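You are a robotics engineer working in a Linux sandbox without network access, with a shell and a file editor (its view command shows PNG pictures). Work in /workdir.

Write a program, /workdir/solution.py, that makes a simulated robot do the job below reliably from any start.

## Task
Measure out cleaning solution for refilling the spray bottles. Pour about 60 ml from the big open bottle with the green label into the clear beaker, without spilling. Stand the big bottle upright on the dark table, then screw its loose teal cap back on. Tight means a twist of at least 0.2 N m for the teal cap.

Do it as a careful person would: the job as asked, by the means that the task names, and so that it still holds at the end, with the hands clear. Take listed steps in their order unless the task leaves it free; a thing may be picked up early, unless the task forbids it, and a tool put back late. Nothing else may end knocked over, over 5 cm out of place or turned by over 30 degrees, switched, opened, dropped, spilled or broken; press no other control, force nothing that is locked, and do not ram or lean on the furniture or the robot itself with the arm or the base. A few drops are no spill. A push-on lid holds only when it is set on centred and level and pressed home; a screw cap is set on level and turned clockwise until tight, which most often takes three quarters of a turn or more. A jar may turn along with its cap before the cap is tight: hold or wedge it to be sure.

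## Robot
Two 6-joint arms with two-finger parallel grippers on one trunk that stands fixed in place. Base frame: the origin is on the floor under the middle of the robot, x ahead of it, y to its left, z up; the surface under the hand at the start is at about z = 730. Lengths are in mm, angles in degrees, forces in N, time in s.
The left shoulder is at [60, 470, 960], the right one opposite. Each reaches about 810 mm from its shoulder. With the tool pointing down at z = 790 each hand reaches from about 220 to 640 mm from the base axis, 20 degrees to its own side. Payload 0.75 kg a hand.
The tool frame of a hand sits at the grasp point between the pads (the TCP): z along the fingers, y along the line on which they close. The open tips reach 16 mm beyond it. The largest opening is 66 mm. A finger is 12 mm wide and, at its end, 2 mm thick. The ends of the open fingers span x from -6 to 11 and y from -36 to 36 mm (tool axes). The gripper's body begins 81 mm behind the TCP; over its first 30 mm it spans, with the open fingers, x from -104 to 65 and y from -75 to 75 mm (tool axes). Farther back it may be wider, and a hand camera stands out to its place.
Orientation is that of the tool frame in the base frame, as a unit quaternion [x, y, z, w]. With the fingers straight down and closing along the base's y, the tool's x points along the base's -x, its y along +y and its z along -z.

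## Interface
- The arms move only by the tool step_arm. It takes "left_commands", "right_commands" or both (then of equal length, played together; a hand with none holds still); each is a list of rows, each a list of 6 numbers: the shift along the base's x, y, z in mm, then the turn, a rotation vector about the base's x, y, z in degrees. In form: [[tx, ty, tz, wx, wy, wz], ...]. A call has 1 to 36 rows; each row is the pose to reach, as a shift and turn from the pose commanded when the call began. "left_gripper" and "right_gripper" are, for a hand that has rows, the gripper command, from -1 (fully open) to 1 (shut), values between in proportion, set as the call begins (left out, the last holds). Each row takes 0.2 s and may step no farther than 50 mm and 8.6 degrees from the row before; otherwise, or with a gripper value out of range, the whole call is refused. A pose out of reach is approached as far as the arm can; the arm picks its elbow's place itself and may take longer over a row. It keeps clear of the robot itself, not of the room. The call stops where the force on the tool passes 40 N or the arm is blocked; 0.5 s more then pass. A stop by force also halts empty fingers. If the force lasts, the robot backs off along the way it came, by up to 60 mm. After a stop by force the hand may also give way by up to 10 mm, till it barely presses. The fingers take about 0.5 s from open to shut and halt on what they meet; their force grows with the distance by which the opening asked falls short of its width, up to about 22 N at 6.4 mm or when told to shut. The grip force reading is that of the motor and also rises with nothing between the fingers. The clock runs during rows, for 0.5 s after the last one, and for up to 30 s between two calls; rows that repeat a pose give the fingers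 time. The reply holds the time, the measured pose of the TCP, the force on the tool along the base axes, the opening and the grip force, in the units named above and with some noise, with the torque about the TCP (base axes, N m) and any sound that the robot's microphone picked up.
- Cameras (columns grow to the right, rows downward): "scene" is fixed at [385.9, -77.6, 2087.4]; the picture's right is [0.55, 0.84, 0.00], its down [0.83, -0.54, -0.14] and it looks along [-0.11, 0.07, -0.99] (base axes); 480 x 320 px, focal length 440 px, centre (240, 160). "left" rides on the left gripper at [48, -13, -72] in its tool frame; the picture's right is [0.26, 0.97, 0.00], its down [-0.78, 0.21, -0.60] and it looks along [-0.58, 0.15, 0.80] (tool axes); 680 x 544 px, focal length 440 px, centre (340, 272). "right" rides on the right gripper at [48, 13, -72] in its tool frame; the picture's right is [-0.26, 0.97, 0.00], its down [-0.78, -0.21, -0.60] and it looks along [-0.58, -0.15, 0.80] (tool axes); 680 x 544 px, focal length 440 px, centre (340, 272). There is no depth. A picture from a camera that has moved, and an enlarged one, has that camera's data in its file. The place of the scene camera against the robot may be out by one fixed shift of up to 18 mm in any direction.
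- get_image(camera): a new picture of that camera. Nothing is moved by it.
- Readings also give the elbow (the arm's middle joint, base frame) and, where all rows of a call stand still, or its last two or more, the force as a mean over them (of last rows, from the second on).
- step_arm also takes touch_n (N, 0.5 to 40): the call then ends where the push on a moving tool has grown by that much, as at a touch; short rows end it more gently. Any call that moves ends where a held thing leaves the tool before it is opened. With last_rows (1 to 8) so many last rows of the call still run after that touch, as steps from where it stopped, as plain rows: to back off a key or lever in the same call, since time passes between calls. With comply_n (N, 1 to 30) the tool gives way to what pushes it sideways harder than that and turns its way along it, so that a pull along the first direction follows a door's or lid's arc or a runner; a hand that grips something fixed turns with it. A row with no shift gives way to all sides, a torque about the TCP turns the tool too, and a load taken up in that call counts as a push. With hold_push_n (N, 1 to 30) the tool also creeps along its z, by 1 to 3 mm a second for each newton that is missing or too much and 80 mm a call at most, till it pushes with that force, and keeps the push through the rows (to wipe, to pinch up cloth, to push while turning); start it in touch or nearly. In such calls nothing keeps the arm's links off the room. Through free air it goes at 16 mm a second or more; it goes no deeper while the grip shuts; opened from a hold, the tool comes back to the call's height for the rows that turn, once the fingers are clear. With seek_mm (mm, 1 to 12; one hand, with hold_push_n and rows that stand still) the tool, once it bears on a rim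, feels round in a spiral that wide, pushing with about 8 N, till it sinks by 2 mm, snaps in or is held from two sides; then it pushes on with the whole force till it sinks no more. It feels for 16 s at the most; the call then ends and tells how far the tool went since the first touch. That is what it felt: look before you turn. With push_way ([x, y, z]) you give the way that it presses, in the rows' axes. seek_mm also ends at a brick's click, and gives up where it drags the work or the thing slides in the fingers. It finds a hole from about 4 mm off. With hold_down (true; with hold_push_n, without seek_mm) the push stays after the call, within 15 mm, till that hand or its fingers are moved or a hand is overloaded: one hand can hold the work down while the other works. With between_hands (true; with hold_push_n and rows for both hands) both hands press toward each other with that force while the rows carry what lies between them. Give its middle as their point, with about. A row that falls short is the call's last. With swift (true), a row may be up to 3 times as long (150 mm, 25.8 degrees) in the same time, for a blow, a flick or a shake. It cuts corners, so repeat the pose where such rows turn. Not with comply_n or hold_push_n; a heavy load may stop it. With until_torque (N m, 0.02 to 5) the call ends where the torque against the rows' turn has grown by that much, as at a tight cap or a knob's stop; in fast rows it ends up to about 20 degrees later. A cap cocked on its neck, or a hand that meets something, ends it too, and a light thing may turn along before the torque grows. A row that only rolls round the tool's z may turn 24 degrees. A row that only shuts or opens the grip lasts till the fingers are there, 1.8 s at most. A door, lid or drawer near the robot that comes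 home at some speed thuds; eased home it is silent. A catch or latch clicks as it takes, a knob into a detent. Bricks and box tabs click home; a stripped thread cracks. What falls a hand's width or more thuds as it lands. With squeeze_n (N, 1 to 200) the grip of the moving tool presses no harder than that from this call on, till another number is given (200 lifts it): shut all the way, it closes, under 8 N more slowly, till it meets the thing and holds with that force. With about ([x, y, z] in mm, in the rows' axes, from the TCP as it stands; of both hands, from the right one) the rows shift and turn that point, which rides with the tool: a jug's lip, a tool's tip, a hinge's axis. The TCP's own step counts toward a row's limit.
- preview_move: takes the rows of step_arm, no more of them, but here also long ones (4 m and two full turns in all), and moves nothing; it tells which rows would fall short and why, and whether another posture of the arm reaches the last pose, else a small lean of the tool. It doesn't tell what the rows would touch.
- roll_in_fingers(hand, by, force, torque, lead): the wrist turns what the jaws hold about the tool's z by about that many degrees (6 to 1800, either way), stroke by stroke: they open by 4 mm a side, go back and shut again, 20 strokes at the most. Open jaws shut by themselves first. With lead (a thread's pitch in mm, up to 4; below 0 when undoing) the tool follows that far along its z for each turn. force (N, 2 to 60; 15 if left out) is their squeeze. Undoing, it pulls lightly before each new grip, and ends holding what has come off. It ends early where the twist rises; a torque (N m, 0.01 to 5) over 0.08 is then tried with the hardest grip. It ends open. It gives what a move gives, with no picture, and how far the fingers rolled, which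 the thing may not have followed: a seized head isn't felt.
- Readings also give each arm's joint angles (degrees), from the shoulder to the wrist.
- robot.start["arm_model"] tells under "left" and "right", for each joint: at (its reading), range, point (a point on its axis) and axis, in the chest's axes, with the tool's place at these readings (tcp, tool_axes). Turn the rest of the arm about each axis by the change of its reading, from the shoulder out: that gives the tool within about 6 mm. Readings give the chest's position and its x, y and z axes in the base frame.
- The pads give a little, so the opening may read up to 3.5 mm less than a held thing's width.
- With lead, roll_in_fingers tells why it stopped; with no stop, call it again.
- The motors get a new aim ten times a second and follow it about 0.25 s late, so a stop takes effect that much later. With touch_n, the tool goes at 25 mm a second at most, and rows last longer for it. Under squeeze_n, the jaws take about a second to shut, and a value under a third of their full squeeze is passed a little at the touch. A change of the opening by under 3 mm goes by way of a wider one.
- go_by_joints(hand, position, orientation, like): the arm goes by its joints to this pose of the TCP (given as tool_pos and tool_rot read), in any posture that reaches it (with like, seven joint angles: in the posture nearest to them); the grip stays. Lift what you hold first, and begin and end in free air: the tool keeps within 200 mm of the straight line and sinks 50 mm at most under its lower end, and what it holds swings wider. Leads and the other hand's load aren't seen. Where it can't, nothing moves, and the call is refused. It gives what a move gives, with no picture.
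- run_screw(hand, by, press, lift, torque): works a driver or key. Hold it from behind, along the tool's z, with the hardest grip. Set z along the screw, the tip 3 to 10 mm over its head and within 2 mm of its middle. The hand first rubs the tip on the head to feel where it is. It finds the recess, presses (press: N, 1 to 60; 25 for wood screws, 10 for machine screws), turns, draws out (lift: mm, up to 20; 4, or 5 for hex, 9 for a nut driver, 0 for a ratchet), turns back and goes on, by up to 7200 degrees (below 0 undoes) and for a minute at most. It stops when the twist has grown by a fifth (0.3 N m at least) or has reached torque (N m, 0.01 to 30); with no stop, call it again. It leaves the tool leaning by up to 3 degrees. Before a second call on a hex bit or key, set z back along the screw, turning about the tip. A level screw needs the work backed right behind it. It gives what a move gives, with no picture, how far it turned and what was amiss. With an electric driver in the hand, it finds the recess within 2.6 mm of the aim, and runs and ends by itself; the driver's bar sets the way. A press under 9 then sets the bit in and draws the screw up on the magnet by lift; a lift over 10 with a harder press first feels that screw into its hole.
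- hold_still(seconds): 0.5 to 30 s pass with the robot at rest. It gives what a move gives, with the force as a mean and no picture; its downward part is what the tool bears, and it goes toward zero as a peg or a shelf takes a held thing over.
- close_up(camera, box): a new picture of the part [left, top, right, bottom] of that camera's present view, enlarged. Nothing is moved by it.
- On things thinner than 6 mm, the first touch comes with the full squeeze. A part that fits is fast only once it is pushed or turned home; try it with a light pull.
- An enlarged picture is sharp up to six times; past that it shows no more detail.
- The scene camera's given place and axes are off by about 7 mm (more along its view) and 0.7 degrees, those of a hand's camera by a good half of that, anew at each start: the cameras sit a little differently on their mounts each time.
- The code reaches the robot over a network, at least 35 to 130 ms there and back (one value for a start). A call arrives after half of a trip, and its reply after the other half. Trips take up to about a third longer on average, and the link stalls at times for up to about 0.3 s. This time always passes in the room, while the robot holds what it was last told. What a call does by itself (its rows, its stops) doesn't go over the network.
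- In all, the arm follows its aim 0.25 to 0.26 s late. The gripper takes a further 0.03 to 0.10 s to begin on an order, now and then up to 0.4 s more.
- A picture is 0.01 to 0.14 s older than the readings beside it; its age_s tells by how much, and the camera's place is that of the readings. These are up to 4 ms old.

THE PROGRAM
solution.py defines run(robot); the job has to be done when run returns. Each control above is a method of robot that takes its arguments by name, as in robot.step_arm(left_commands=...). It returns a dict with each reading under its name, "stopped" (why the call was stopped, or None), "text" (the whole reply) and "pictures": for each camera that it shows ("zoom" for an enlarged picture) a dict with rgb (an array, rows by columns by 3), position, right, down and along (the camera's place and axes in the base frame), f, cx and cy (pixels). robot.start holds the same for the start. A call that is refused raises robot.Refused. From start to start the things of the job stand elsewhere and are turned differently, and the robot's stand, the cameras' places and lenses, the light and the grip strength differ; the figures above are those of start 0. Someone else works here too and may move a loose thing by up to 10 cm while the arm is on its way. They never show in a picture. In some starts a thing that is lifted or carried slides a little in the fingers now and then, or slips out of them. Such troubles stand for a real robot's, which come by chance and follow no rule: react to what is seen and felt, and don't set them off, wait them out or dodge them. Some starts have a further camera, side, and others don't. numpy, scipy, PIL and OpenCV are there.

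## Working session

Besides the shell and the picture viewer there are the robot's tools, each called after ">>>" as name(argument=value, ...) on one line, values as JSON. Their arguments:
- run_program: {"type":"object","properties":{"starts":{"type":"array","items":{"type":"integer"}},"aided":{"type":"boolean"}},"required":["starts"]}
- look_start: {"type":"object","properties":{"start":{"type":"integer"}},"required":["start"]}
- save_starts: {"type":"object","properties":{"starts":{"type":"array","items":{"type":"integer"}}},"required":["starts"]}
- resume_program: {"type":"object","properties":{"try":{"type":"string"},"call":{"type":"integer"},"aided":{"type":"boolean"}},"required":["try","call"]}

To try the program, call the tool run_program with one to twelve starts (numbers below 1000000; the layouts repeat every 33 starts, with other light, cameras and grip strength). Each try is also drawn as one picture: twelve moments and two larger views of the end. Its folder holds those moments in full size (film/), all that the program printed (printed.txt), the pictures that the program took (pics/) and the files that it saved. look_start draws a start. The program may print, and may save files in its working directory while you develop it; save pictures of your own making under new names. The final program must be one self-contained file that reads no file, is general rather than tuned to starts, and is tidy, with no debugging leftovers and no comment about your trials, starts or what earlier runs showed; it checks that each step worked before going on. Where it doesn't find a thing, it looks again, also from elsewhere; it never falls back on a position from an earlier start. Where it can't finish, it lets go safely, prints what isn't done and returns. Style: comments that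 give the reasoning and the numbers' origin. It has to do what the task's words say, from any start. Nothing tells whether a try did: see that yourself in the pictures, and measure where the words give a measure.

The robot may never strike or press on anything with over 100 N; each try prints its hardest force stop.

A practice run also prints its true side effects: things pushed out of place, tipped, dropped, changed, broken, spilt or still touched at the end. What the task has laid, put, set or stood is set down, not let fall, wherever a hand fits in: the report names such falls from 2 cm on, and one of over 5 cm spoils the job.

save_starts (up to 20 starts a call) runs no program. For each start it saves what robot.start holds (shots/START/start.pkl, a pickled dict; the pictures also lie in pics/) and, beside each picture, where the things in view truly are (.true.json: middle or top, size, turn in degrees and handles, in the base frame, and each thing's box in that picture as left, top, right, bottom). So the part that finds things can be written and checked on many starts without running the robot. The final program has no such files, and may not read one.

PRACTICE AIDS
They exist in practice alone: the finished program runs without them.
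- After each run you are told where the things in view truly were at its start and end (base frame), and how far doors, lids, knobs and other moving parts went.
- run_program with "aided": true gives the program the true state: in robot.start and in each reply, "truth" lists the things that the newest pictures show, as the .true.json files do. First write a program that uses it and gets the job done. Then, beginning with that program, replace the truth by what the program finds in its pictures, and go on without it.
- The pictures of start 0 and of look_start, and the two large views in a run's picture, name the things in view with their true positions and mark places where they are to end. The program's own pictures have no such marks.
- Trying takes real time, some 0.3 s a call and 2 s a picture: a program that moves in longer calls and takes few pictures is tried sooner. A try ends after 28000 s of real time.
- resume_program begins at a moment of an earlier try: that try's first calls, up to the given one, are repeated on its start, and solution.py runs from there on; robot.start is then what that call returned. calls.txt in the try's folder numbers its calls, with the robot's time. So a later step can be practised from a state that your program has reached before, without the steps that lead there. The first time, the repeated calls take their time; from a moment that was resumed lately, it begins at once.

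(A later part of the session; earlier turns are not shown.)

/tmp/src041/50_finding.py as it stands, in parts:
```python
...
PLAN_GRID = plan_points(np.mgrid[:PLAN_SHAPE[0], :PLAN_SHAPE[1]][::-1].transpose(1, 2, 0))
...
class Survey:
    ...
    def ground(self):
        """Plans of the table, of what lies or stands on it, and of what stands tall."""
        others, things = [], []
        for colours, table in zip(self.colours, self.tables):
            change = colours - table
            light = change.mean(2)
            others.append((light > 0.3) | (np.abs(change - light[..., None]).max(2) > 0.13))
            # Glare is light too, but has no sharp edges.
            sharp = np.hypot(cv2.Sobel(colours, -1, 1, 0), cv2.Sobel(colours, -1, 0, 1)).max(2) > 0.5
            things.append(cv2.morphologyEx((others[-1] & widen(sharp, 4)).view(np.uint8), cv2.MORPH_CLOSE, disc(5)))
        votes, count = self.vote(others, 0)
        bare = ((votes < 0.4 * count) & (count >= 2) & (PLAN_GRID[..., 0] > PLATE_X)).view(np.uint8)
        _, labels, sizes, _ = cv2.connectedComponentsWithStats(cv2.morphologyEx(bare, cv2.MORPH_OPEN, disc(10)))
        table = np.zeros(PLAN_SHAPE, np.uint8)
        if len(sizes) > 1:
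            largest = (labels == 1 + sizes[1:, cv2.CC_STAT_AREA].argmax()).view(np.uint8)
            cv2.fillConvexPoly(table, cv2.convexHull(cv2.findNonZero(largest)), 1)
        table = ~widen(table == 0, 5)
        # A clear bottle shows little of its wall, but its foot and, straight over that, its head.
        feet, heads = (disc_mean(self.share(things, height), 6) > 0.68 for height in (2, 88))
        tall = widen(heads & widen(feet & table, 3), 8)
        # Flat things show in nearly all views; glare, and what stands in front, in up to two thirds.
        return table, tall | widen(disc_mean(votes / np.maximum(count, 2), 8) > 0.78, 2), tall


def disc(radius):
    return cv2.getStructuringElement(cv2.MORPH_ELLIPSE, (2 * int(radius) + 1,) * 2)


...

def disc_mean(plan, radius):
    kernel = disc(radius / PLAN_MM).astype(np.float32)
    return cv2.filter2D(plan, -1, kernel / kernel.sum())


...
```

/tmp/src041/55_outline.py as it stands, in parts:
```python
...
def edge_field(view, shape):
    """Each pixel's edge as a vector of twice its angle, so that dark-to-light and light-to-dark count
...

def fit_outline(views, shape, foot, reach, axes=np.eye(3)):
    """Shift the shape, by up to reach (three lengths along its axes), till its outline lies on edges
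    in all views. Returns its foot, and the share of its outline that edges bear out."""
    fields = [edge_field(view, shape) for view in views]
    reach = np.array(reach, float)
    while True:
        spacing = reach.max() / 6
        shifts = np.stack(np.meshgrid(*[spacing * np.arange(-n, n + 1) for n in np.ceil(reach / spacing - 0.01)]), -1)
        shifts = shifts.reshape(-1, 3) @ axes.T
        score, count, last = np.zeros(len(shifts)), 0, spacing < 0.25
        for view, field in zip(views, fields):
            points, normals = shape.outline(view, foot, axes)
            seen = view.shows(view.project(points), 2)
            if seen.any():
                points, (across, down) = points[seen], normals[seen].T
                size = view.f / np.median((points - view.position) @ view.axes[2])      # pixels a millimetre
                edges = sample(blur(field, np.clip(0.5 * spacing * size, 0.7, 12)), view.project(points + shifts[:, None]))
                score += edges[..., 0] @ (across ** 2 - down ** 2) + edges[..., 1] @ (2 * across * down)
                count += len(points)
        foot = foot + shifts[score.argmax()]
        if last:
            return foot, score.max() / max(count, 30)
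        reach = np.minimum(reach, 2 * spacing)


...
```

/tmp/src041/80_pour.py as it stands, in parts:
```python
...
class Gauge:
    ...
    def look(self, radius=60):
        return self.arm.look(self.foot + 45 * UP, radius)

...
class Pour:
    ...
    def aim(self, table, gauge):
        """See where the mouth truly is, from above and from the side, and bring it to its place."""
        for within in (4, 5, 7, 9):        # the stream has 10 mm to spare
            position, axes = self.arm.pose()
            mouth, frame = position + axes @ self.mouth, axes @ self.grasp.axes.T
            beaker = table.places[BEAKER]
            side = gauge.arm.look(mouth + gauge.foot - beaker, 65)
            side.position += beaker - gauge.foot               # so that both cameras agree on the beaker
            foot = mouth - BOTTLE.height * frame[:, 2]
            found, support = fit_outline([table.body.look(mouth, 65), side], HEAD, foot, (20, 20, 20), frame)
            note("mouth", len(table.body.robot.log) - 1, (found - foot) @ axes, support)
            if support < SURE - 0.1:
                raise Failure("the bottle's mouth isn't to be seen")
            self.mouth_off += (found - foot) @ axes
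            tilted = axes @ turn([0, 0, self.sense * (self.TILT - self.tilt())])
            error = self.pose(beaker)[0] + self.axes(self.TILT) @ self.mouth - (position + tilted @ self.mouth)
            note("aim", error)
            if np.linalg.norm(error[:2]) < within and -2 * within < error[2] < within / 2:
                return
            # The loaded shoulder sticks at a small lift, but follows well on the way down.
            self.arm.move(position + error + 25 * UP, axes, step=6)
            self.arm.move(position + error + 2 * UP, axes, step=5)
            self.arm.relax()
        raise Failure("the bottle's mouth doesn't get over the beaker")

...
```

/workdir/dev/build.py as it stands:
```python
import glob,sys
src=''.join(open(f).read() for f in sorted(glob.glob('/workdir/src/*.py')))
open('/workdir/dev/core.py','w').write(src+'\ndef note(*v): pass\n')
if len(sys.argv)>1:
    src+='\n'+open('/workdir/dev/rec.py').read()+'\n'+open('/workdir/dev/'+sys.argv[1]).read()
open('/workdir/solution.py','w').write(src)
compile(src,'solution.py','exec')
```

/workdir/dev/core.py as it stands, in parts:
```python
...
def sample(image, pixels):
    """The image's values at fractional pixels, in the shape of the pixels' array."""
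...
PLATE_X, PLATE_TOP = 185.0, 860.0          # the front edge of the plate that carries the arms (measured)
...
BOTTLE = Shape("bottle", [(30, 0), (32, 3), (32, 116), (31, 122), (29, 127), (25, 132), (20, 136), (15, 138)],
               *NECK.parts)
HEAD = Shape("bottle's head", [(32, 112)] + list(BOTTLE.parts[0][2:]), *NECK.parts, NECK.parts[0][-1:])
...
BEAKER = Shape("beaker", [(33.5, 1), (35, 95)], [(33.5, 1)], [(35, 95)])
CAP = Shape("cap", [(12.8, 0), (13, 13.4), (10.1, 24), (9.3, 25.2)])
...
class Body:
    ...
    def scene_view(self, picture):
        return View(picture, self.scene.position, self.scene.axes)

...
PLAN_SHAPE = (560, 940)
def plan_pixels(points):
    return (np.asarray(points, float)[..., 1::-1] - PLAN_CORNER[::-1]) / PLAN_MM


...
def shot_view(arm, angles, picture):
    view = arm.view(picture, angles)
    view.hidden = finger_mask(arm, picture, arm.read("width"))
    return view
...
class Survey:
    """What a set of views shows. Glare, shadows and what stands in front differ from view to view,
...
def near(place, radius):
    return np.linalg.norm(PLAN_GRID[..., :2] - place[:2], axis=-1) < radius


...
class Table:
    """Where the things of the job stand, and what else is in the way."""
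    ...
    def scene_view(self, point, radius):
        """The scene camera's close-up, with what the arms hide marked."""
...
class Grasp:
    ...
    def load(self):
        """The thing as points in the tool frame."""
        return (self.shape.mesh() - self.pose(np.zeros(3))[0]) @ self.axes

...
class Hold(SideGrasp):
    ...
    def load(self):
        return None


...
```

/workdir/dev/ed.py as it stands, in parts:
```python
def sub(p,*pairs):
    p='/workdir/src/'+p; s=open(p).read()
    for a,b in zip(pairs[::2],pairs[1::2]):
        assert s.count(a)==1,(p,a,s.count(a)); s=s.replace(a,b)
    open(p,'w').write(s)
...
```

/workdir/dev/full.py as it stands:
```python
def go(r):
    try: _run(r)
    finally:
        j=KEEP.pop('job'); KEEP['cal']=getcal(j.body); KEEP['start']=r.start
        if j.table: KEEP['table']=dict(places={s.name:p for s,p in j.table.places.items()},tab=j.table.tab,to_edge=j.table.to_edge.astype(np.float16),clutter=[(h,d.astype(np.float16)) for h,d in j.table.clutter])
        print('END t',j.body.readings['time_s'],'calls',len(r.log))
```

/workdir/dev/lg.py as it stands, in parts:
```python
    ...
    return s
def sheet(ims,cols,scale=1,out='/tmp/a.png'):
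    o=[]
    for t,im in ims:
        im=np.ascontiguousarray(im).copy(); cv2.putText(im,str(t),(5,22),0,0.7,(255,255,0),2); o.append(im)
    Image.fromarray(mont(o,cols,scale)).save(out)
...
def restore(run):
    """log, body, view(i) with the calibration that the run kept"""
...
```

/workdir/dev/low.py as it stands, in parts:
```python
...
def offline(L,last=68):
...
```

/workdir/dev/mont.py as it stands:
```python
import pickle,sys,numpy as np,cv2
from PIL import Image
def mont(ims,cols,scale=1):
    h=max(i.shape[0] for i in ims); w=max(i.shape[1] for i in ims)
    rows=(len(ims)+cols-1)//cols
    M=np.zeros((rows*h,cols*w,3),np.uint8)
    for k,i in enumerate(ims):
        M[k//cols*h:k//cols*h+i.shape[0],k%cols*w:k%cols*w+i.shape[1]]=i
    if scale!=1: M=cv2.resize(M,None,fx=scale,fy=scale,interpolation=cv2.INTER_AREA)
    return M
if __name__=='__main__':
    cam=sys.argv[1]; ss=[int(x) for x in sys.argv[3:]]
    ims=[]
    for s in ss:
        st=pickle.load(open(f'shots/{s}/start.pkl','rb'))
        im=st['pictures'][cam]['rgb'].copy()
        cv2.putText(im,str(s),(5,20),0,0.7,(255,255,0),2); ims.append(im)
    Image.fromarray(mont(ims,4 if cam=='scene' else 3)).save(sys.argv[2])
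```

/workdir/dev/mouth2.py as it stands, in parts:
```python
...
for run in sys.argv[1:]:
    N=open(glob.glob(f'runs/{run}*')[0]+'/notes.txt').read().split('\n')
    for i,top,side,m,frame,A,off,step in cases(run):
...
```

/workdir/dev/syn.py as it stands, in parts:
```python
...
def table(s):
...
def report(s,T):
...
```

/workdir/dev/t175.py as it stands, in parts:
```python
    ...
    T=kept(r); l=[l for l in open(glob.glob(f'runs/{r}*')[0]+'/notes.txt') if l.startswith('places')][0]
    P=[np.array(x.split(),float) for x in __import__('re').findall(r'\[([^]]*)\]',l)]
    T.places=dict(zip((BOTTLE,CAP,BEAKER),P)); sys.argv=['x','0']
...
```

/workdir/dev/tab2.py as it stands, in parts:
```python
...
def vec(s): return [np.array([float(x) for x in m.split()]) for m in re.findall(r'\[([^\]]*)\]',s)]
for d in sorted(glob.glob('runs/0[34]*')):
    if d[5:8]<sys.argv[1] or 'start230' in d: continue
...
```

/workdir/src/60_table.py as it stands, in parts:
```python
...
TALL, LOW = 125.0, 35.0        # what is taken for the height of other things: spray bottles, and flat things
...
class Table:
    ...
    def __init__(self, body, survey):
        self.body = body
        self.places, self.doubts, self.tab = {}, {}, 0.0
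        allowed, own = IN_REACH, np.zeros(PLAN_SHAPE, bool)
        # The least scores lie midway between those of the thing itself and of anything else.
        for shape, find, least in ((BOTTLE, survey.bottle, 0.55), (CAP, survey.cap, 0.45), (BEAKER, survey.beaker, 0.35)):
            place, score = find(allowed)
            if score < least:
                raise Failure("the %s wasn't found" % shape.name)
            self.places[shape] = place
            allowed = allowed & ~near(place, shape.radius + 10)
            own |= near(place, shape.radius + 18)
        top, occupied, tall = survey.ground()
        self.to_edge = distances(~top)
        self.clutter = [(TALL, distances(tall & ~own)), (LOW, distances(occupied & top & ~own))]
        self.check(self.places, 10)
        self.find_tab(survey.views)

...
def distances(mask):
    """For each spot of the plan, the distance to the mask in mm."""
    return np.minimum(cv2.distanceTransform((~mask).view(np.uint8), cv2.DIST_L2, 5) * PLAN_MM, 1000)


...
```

```bash
cd /workdir && python3 - <<'E'
import sys; sys.path.insert(0,'dev')
from ed import *
sub('55_outline.py','''def fit_outline(views, shape, foot, reach, axes=np.eye(3)):
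    """Shift the shape, by up to reach (three lengths along its axes), till its outline lies on edges
    in all views. Returns its foot, and the share of its outline that edges bear out."""
    fields = [edge_field(view, shape) for view in views]
    reach = np.array(reach, float)
''','''def fit_outline(views, shape, foot, reach, axes=np.eye(3), unlikely=np.inf):
    """Shift the shape, by up to reach (three lengths along its axes), till its outline lies on edges
    in all views; a shift that is unlikely far needs a tenth more of them. Returns its foot, and the
    share of its outline that edges bear out."""
    fields = [edge_field(view, shape) for view in views]
    reach, expected = np.array(reach, float), foot
''','''        foot = foot + shifts[score.argmax()]
        if last:
            return foot, score.max() / max(count, 30)''','''        best = (score / (1 + 0.1 * ((foot + shifts - expected) ** 2).sum(1) / unlikely ** 2)).argmax()
        foot = foot + shifts[best]
        if last:
            return foot, score[best] / max(count, 30)''')
sub('80_pour.py','''            found, support = fit_outline([table.body.look(mouth, 65), side], HEAD, foot, (20, 20, 20), frame)''',
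'''            # Where a finger hides it from one camera, the fit could slide along the other's line of sight.
            found, support = fit_outline([table.body.look(mouth, 65), side], HEAD, foot, (20, 20, 20), frame, 16)''')
E
python3 dev/build.py full.py; cat dev/map.py | head -60; cat dev/syn.py | head -70
```

```text
# capping spots: python3 dev/map.py LAYOUT|RUN r|l [side-elbow over-elbow]
import sys; sys.path.insert(0,'dev')
A=sys.argv[:]; sys.argv=['x','0']
from syn import *
def kept(run):
    import lg
    L,b,view=lg.restore(run); K=pickle.load(open(glob.glob(f'/workdir/runs/{run}*')[0]+'/keep.pkl','rb'))['table']
    T=Table.__new__(Table); T.body=b; T.doubts={}; T.tab=K['tab']; T.to_edge=K['to_edge'].astype(np.float32); T.clutter=[(h,d.astype(np.float32)) for h,d in K['clutter']]
    T.places={s:K['places'][s.name] for s in (BOTTLE,CAP,BEAKER)}
    return T
if __name__=='__main__':
  T=table(int(A[1])) if len(A[1])<3 else kept(A[1]); arms=T.body.arms; print({s.name:p[:2] for s,p in T.places.items()})
  if len(A)>3:
    def ease(self,angles,loaded):
        spare=np.minimum(angles-self.limits[:,0],self.limits[:,1]-angles)[JOINTS].min()
        return min(4*spare,2*(abs(angles[5])-8),angles[3]-(float(A[3]) if angles[5]<0 else float(A[4])))
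    core.Arm.ease=ease
  ys=range(160,-201,-20); xs=range(445,229,-20)
  def lim(g):
    m=30
    for r in g:
        m=min(m,r)
        if m<0: break
    return m
  for h in A[2]:
    a=arms['left' if h=='l' else 'right']; print('turner',h); print('     '+' '.join('%4d'%y for y in ys))
    def f(p):
        t=T.imagine(BOTTLE,p)
        if t.standing_room(BOTTLE)<10: return '   x'
        r=lim(turning_rooms(t,a))
        if r<0: return '   .'
        q=Hold.plan(t,[a.other],0)[1]
        return '   -' if q<0 else '%4d'%min(r,q)
    for x in xs: print('%4d '%x+' '.join(f(above((x,y),0)) for y in ys))
# synthetic tables from the truth of the saved starts
import json,glob,pickle,time,sys
from core import *
import core
np.set_printoptions(suppress=True,linewidth=200,precision=1)
def table(s):
    th={}
    for f in glob.glob(f'/workdir/shots/{s}/pics/*.true.json'):
        for t in json.load(open(f))['things']: th[t['name']]=t
    class R: start=pickle.load(open(f'/workdir/shots/{s}/start.pkl','rb'))
    b=Body(R); T=Table.__new__(Table); T.body=b; T.doubts={}
    P=lambda n: above(th[n]['centre'],0)
    rot=turn([0,0,th['dark table']['yaw']-180]); ex,ey=rot[:,0],rot[:,1]
    if 'teal cap' in th: C=P('teal cap'); W=C+112*ex-155*ey
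    else: W=P('white spray head'); C=W-112*ex+155*ey
    if s==26: C=np.array([400,-370,730.])
    T.places={BOTTLE:P('solution bottle'),CAP:C,BEAKER:P('lab beaker')}; T.tab=bearing(ey)
    tall=np.zeros(PLAN_SHAPE,bool)
    for p in (W,W+70*ex-26*ey,W+127*ex-18*ey): tall|=near(p,28)
    low=tall.copy()
    for n,t in th.items():
        if 'spray' in n: tall|=near(t['centre'],28)
        elif n not in('solution bottle','teal cap','lab beaker','dark table') and 'lid' not in n and 'centre' in t and 'size' in t and t['centre'][2]>730: low|=near(t['centre'],max(t['size'][:2])*0.6)
    d=(PLAN_GRID-np.array(th['dark table']['top']))@rot
    T.to_edge=distances(~((abs(d[...,0])<443)&(abs(d[...,1])<613)&(PLAN_GRID[...,0]>PLATE_X)))
    T.clutter=[(TALL,distances(tall)),(LOW,distances(low|tall))]
    return T
def lean(p): return None if p is None else (p.arm.hand[0],round(bearing(p.axes[:,1])-90),round(np.degrees(np.arccos(-p.axes[2,2]))))
def off(g,p): return round((bearing(g.axes[:,2])-bearing(p-g.arm.shoulder)+180)%360-180)
def qq(g,pose): return g.arm.solve(*pose,g.posture)[[3,4,5]].round().astype(int).tolist()
def report(s,T):
    j=Job.__new__(Job); j.body=T.body; j.arms=list(T.body.arms.values()); j.table=T; out=[]; t0=time.time()
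    def take(g,t): out.append(f'take {g.shape.name[:3]} {type(g).__name__[0]}{g.arm.hand[0]}{qq(g,g.pose(t.places[g.shape]))[0]}')
    def put(g,t,foot): t.places[g.shape]=foot; out.append(f'put {foot[0]:.0f},{foot[1]:.0f} e{qq(g,g.pose(foot))[0]}')
    core.SideGrasp.take=core.Pinch.take=take; core.Grasp.put=put; core.Table.find_tab=lambda t:None
    try:
        if len(sys.argv)>2:
            for a in j.arms:
                g,r=SideGrasp.plan(T,[a]); K=T.places[BEAKER]
                if g:
                    p,r2=Pour.plan(T,a,g.pose(T.places[BOTTLE])); out.append(f'[{a.hand[0]} g{round(r)} e{qq(g,g.pose(T.places[BOTTLE]))[0]} p{p and (round(r2),p.sense,qq(p.grasp,p.pose(K))[0])}]')
        g,p,room=j.plan_pour(T)
        if not p:
            j.move_bottle(lambda then:[j.plan_pour(then)[2]]); g,p,room=j.plan_pour(T)
        K=T.places[BEAKER]; st=j.plan_bottle_spot(p.grasp,p.upright(K)); g.take(T)
        out.append(f'POUR {p.arm.hand[0]} room {room:.0f} s{p.sense} off {off(p.grasp,K)} q{qq(p.grasp,p.pose(K))}'); st[0].put(T,st[1])
        pinch,hold=j.prepare_capping()
        hold.take(T) if hold else out.append('FREE')
        pinch.take(T)
    except Exception as e: out.append('FAIL '+repr(e))
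    print(s,'; '.join(out),'%.0fs'%(time.time()-t0),flush=True)
if __name__=='__main__':
  for s in (range(int(sys.argv[1]),33,2) if sys.argv[1] in '01' else eval(sys.argv[1])): report(s,table(s))
```

```bash
cd /workdir && cat > dev/t76.py <<'E'
import sys; sys.path.insert(0,'dev')
R=sys.argv[1:]; sys.argv=['x','0']
import lg,low,re
from syn import *
def first(run):
    L,b,view=lg.restore(run); _,tiles,shots=low.offline(L); shots=[(b.arms[a.hand],q,p) for a,q,p in shots]
    core.Table.check=lambda *a:None; core.Table.find_tab=lambda *a:None
    T=Table(b,Survey([b.scene_view(t) for t in tiles]+[shot_view(*s) for s in shots]))
    l=[l for l in open(glob.glob(f'runs/{run}*')[0]+'/notes.txt') if l.startswith('places')][0]
    T.places=dict(zip((BOTTLE,CAP,BEAKER),[np.array(x.split(),float) for x in re.findall(r'\[([^]]*)\]',l)])); T.tab=float(l.split()[-1])
    return T
if __name__=='__main__':
    T=first(R[0]); im=np.zeros(PLAN_SHAPE+(3,),np.uint8); im[T.to_edge>0]=60; im[T.clutter[1][1]==0]=(255,0,0); im[T.clutter[0][1]==0]=(0,0,255)
    for s,p in T.places.items(): im[near(p,s.radius)]=(0,255,0)
    cv2.imwrite('/tmp/a.png',im)
    sys.argv=['x','0','v']; report(R[0],T)
E
python3 dev/t76.py 047_start76
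```

```text
047_start76 [r g16 e131 pNone]; FAIL AttributeError("'NoneType' object has no attribute 'grasp'") 473s
```

View /tmp/a.png

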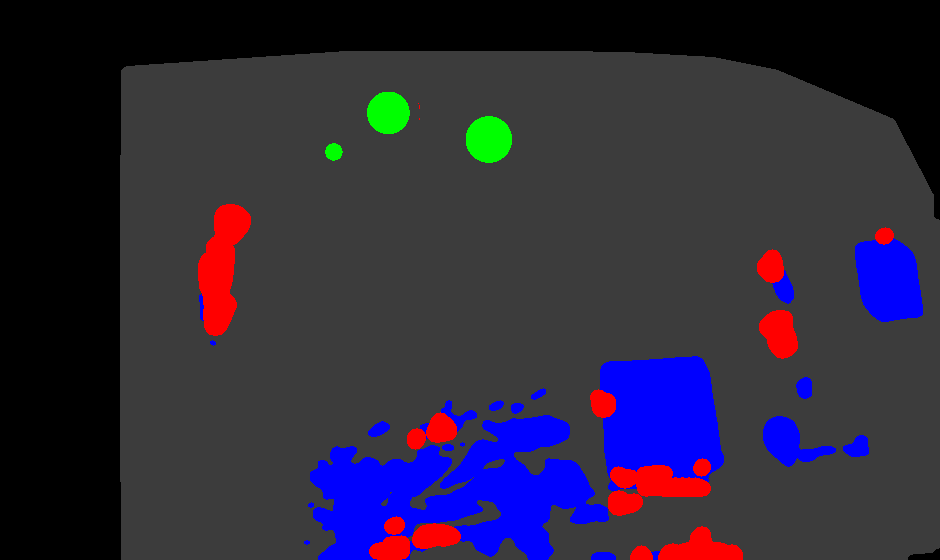

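```bash
cd /workdir && cat > dev/sliver.py <<'E'
import sys; sys.path.insert(0,'dev')
from lg import *
from core import *
import re
for d in sorted(glob.glob('runs/0[34]*')):
    if d[5:8]<'037': continue
    try: K=pickle.load(open(d+'/keep.pkl','rb'))['table']; l=[l for l in open(d+'/notes.txt') if l.startswith('places')][-1]
    except Exception as e: continue
    P=[np.array(x.split(),float) for x in re.findall(r'\[([^]]*)\]',l)]
    o=[[round(float(sample(m.astype(np.float32),plan_pixels(p)[None])[0]-s.radius)) for s,p in zip((BOTTLE,CAP,BEAKER),P)] for h,m in K['clutter']]
    print(d[5:].replace('_start',':'),o,end='  ')
E
python3 dev/sliver.py
```

```text
037:169 [[18, 75, 210], [18, 75, 26]]  037:172 [[14, 137, 159], [14, 137, 154]]  037:173 [[263, 145, 169], [263, 145, 145]]  037:174 [[176, 146, 242], [176, 146, 193]]  037:175 [[227, 144, 346], [227, 144, 339]]  037:176 [[200, 145, 179], [128, 145, 155]]  038:198 [[60, 147, 278], [60, 147, 171]]  038:199 [[14, 131, 139], [14, 131, 139]]  038:200 [[248, 146, 308], [196, 146, 136]]  038:208 [[15, 128, 79], [15, 128, 79]]  038:210 [[206, 146, 283], [181, 146, 244]]  038:211 [[16, 128, 18], [16, 128, 18]]  039:212 [[14, 146, 62], [14, 146, 62]]  039:213 [[81, 154, 297], [81, 154, 17]]  039:214 [[196, 143, 318], [196, 143, 220]]  039:215 [[9, 147, 17], [9, 147, 17]]  039:216 [[16, 146, 20], [16, 146, 20]]  039:241 [[17, 129, 78], [17, 129, 78]]  040:217 [[262, 146, 190], [262, 146, 166]]  040:218 [[14, 145, 238], [14, 145, 238]]  040:219 [[240, 145, 351], [184, 66, 89]]  040:220 [[294, 147, 161], [45, 87, 134]]  040:221 [[165, 145, 18], [165, 145, 18]]  040:222 [[183, 144, 265], [183, 144, 231]]  040:223 [[14, 145, 17], [14, 145, 17]]  041:224 [[272, 145, 357], [20, 145, 19]]  041:225 [[16, 95, 58], [16, 95, 58]]  041:226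 [[15, 146, 65], [15, 146, 65]]  041:227 [[218, 146, 261], [218, 146, 261]]  041:228 [[13, 146, 90], [13, 146, 83]]  041:229 [[113, 145, 286], [113, 145, 241]]  047:230 [[233, 146, 268], [154, 146, 164]]  047:464 [[248, 145, 304], [248, 145, 304]]  047:76 [[15, 128, 75], [15, 128, 75]]  
```

```bash
cd /workdir && cat > dev/sliver2.py <<'E'
import sys; sys.path.insert(0,'dev')
from lg import *
from core import *
import re
ims=[]
for r in sys.argv[1:]:
    d=glob.glob(f'runs/{r}')[0]
    K=pickle.load(open(d+'/keep.pkl','rb'))['table']; l=[l for l in open(d+'/notes.txt') if l.startswith('places')][-1]
    P=[np.array(x.split(),float) for x in re.findall(r'\[([^]]*)\]',l)]
    im=np.zeros(PLAN_SHAPE+(3,),np.uint8); im[K['to_edge']>0]=60; im[K['clutter'][1][1]==0]=(0,0,255); im[K['clutter'][0][1]==0]=(255,0,0)
    for s,p in zip((BOTTLE,CAP,BEAKER),P): im[near(p,s.radius)]=(0,255,0)
    ims.append((r[-3:],im[:400,200:750]))
sheet(ims,4,0.7)
E
python3 dev/sliver2.py 037_start169 037_start172 038_start211 039_start212 039_start215 039_start216 040_start221 040_start223 041_start224 041_start225 041_start226 041_start228
```

```text
(no output)
```

View /tmp/a.png

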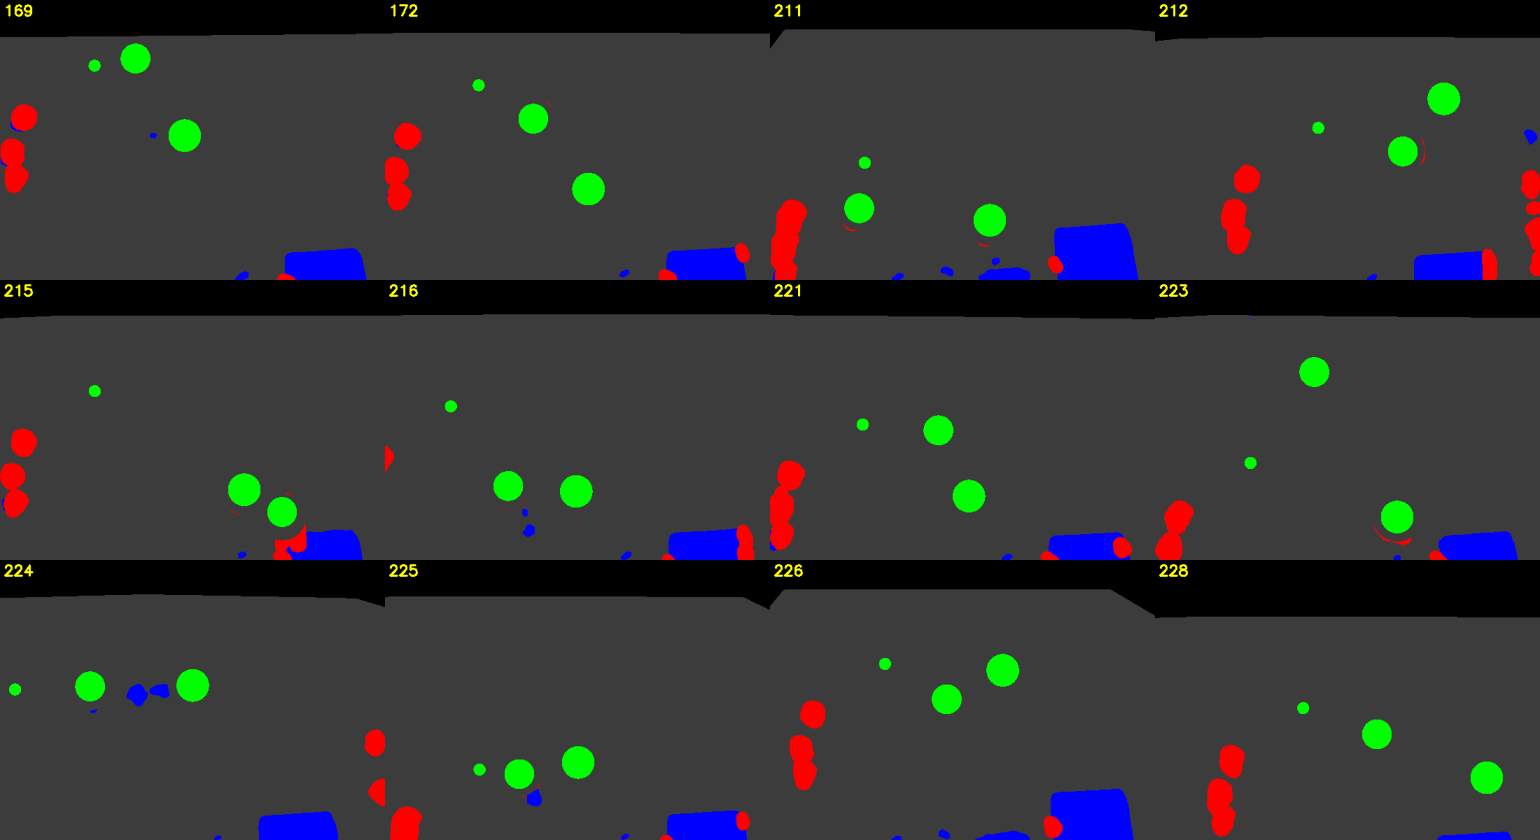

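```bash
cd /workdir && python3 - <<'E'
import sys; sys.path.insert(0,'dev')
from ed import *
sub('60_table.py','''            own |= near(place, shape.radius + 18)''','''            own |= near(place, shape.radius + 20)''',
'''        self.clutter = [(TALL, distances(tall & ~own)), (LOW, distances(occupied & top & ~own))]''',
'''        # What is under 12 mm wide is a fringe of the job's own things, or glare.
        self.clutter = [(height, distances(broad(plan & ~own, 4))) for height, plan in ((TALL, tall), (LOW, occupied & top))]''')
sub('50_finding.py','''def disc_mean(plan''','''def broad(mask, pixels):
    """The parts of a mask into which a disc of this radius fits."""
    return cv2.morphologyEx(mask.view(np.uint8), cv2.MORPH_OPEN, disc(pixels)) > 0


def disc_mean(plan''','''        bare = ((votes < 0.4 * count) & (count >= 2) & (PLAN_GRID[..., 0] > PLATE_X)).view(np.uint8)
        _, labels, sizes, _ = cv2.connectedComponentsWithStats(cv2.morphologyEx(bare, cv2.MORPH_OPEN, disc(10)))''',
'''        bare = broad((votes < 0.4 * count) & (count >= 2) & (PLAN_GRID[..., 0] > PLATE_X), 10)
        _, labels, sizes, _ = cv2.connectedComponentsWithStats(bare.view(np.uint8))''')
E
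python3 dev/build.py full.py
(timeout 500 python3 dev/t76.py 047_start76 & timeout 500 python3 dev/t76.py 038_start208; wait); grep -n "" runs/041_start224/notes.txt | grep -vE "(seen|turn|pour [0-9]|locate)" | head -30 | cut -c1-120
```

```text
047_start76 [r g17 e131 p(25, -1, 108)]; take bot Sr131; POUR r room 17 s-1 off 0 q[108, -15, -53]; put 280,-145 e132; take cap Pr130; put 350,-270 e140; take bot Hl84; take cap Pr120 40s
038_start208 [r g17 e131 p(25, -1, 108)]; take bot Sr131; POUR r room 17 s-1 off 0 q[108, -15, -53]; put 280,-145 e132; take cap Pr120; put 350,-270 e131; take bot Hl84; take cap Pr120 43s
7:places [ 400.59 -207.46  730.  ] [ 406.76 -368.3   730.  ] [398.13  12.31 730.  ] tab 76.1
8:pour right -1 24.66 spot [280. -45. 730.]
23:over [-0.07 -0.71 -0.01]
24:down [-0.82 -0.95 -0.01]
25:close bottle 58.3
26:slide 90 -2.5 69.5
31:slide 94 27.0 40.0
32:FAILURE 94 the bottle has slid by 27 mm in the fingers
39:places [ 400.2  -207.65  730.  ] [ 406.76 -368.13  730.  ] [398.13  12.31 730.  ] tab 73.5
40:pour right -1 18.61 spot [280. -45. 730.]
58:over [-0.94 -0.59 -0.78]
59:down [-0.36 -0.04 -1.21]
60:close bottle 58.8
61:slide 189 -0.5 67.5
66:slide 193 -0.5 67.5
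67:slide 195 -0.5 67.5
72:slide 199 -1.0 68.0
73:slide 201 -1.0 68.0
80:mouth 213 [ 4.1  -0.41 -5.22] 0.4
81:aim [-8.41 11.16 15.65]
82:mouth 219 [-2.04  0.72  1.18] 0.4
83:aim [ 1.18 -2.44 -7.74]
84:mouth 222 [ 3.74 -1.13 -2.63] 0.36
85:aim [-1.34  1.99 -2.58]
104:flow 9.89 34.12 2.34
106:flow 6.53 38.15 2.64
108:flow 6.69 45.06 1.53
110:flow 6.73 53.9 0.21
112:rest 61.55
113:slide 273 -1.5 68.5
```

```bash
cd /workdir; ls; wc -l src/*.py; cat dev/build.py; cat dev/rec.py dev/full.py
```

```text
dev
pics
runs
shots
solution.py
src
start0
  127 src/10_geometry.py
   49 src/15_things.py
  334 src/20_arm.py
  200 src/30_calibration.py
   39 src/40_survey.py
  132 src/50_finding.py
   70 src/55_outline.py
  137 src/60_table.py
  265 src/70_grasps.py
  224 src/80_pour.py
  123 src/85_cap.py
  245 src/90_job.py
 1945 total
import glob,sys
src=''.join(open(f).read() for f in sorted(glob.glob('/workdir/src/*.py')))
open('/workdir/dev/core.py','w').write(src+'\ndef note(*v): pass\n')
if len(sys.argv)>1:
    src+='\n'+open('/workdir/dev/rec.py').read()+'\n'+open('/workdir/dev/'+sys.argv[1]).read()
open('/workdir/solution.py','w').write(src)
compile(src,'solution.py','exec')
# ---- development only
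import pickle as _pk, traceback as _tb, os as _os, sys as _sys
np.set_printoptions(suppress=True,linewidth=200,precision=2)
class Rec:
    def __init__(s,r): s.r=r; s.start=r.start; s.Refused=r.Refused; s.log=[('start',{},r.start)]; s.base=0
    def __getattr__(s,n):
        f=getattr(s.r,n)
        def g(**k):
            if len(s.log)>1100: raise RuntimeError('too many calls')
            o=f(**k); s.log.append((n,k,o)); return o
        return g
KEEP={}
_run=globals().get('run')
def run(robot):
    r=Rec(robot)
    try: go(r)
    except Exception: _tb.print_exc(file=_sys.stdout)
    finally:
        _pk.dump(r.log,open('log.pkl','wb')); _pk.dump(KEEP,open('keep.pkl','wb'))
def show(a,tag=''):
    p,R=a.pose(); print(tag,a.hand[0],'t',a.body.readings['time_s'],'#',len(a.body.robot.log)-1,p.round(1),'q',a.angles().round(0),'F',a.read('wrist_force'),'w',a.read('width'))
def truth(r,name):
    for n,k,o in r.log[::-1]:
        for t in o.get('truth',[]) or []:
            if t['name']==name: return t
def getcal(b): return (b.scene.position,b.scene.axes,[(a.offsets,a.camera_place,a.camera_axes,a.base_shift) for a in b.arms.values()])
def setcal(b,x):
    b.scene.position,b.scene.axes,A=x
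    for a,y in zip(b.arms.values(),A): a.offsets,a.camera_place,a.camera_axes,a.base_shift=y
def survey_cached(b):
    r=b.robot; key='/workdir/dev/cache4_%d_%d.pkl'%tuple(int(x*10) for x in r.start['pictures']['scene']['position'][:2])
    shots=[(a,a.angles(),r.start['pictures'][a.hand]) for a in b.arms.values()]
    for a in b.arms.values(): park(a)
    if _os.path.exists(key): c,T=_pk.load(open(key,'rb')); setcal(b,c)
    else:
        tiles=scene_tiles(b)
        shots+=[s for a in b.arms.values() for s in tour(a,LOOKOUTS)]
        calibrate(b,tiles,shots)
        S=Survey([b.scene_view(t) for t in tiles]+[shot_view(*x) for x in shots])
        B=S.bottle(IN_REACH)[0]; T=dict(bottle=B,cap=S.cap(IN_REACH&~near(B,40))[0],beaker=S.beaker(IN_REACH&~near(B,60))[0])
        _pk.dump((getcal(b),T),open(key,'wb'))
    KEEP['cal']=getcal(b); KEEP['start']=r.start
    return T
def checkpoint(b,name,**v):
    r=b.robot; n=r.base+len(r.log)-1; print('CHECKPOINT',name,'call',n)
    _pk.dump((r.start,getcal(b),[(a.command,a.lag_up,a.lag_down) for a in b.arms.values()],b.readings,n,v),open('/workdir/dev/ck_%s.pkl'%name,'wb'))
def resume(r,name):
    st,c,A,rd,n,v=_pk.load(open('/workdir/dev/ck_%s.pkl'%name,'rb')); now=r.start; r.start=st; r.base=n
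    b=Body(r); setcal(b,c); b.readings=rd; b.readings.update(now); KEEP['cal']=c; KEEP['start']=st; r.log[0]=('start',{},dict(b.readings))
    for a,x in zip(b.arms.values(),A): a.command,a.lag_up,a.lag_down=x
    return b,v
def note(*v):
    with open('notes.txt','a') as f: f.write(' '.join(str(np.round(x,2)) if isinstance(x,(float,np.floating,np.ndarray)) else str(x) for x in v)+'\n')
def go(r):
    try: _run(r)
    finally:
        j=KEEP.pop('job'); KEEP['cal']=getcal(j.body); KEEP['start']=r.start
        if j.table: KEEP['table']=dict(places={s.name:p for s,p in j.table.places.items()},tab=j.table.tab,to_edge=j.table.to_edge.astype(np.float16),clutter=[(h,d.astype(np.float16)) for h,d in j.table.clutter])
        print('END t',j.body.readings['time_s'],'calls',len(r.log))
```

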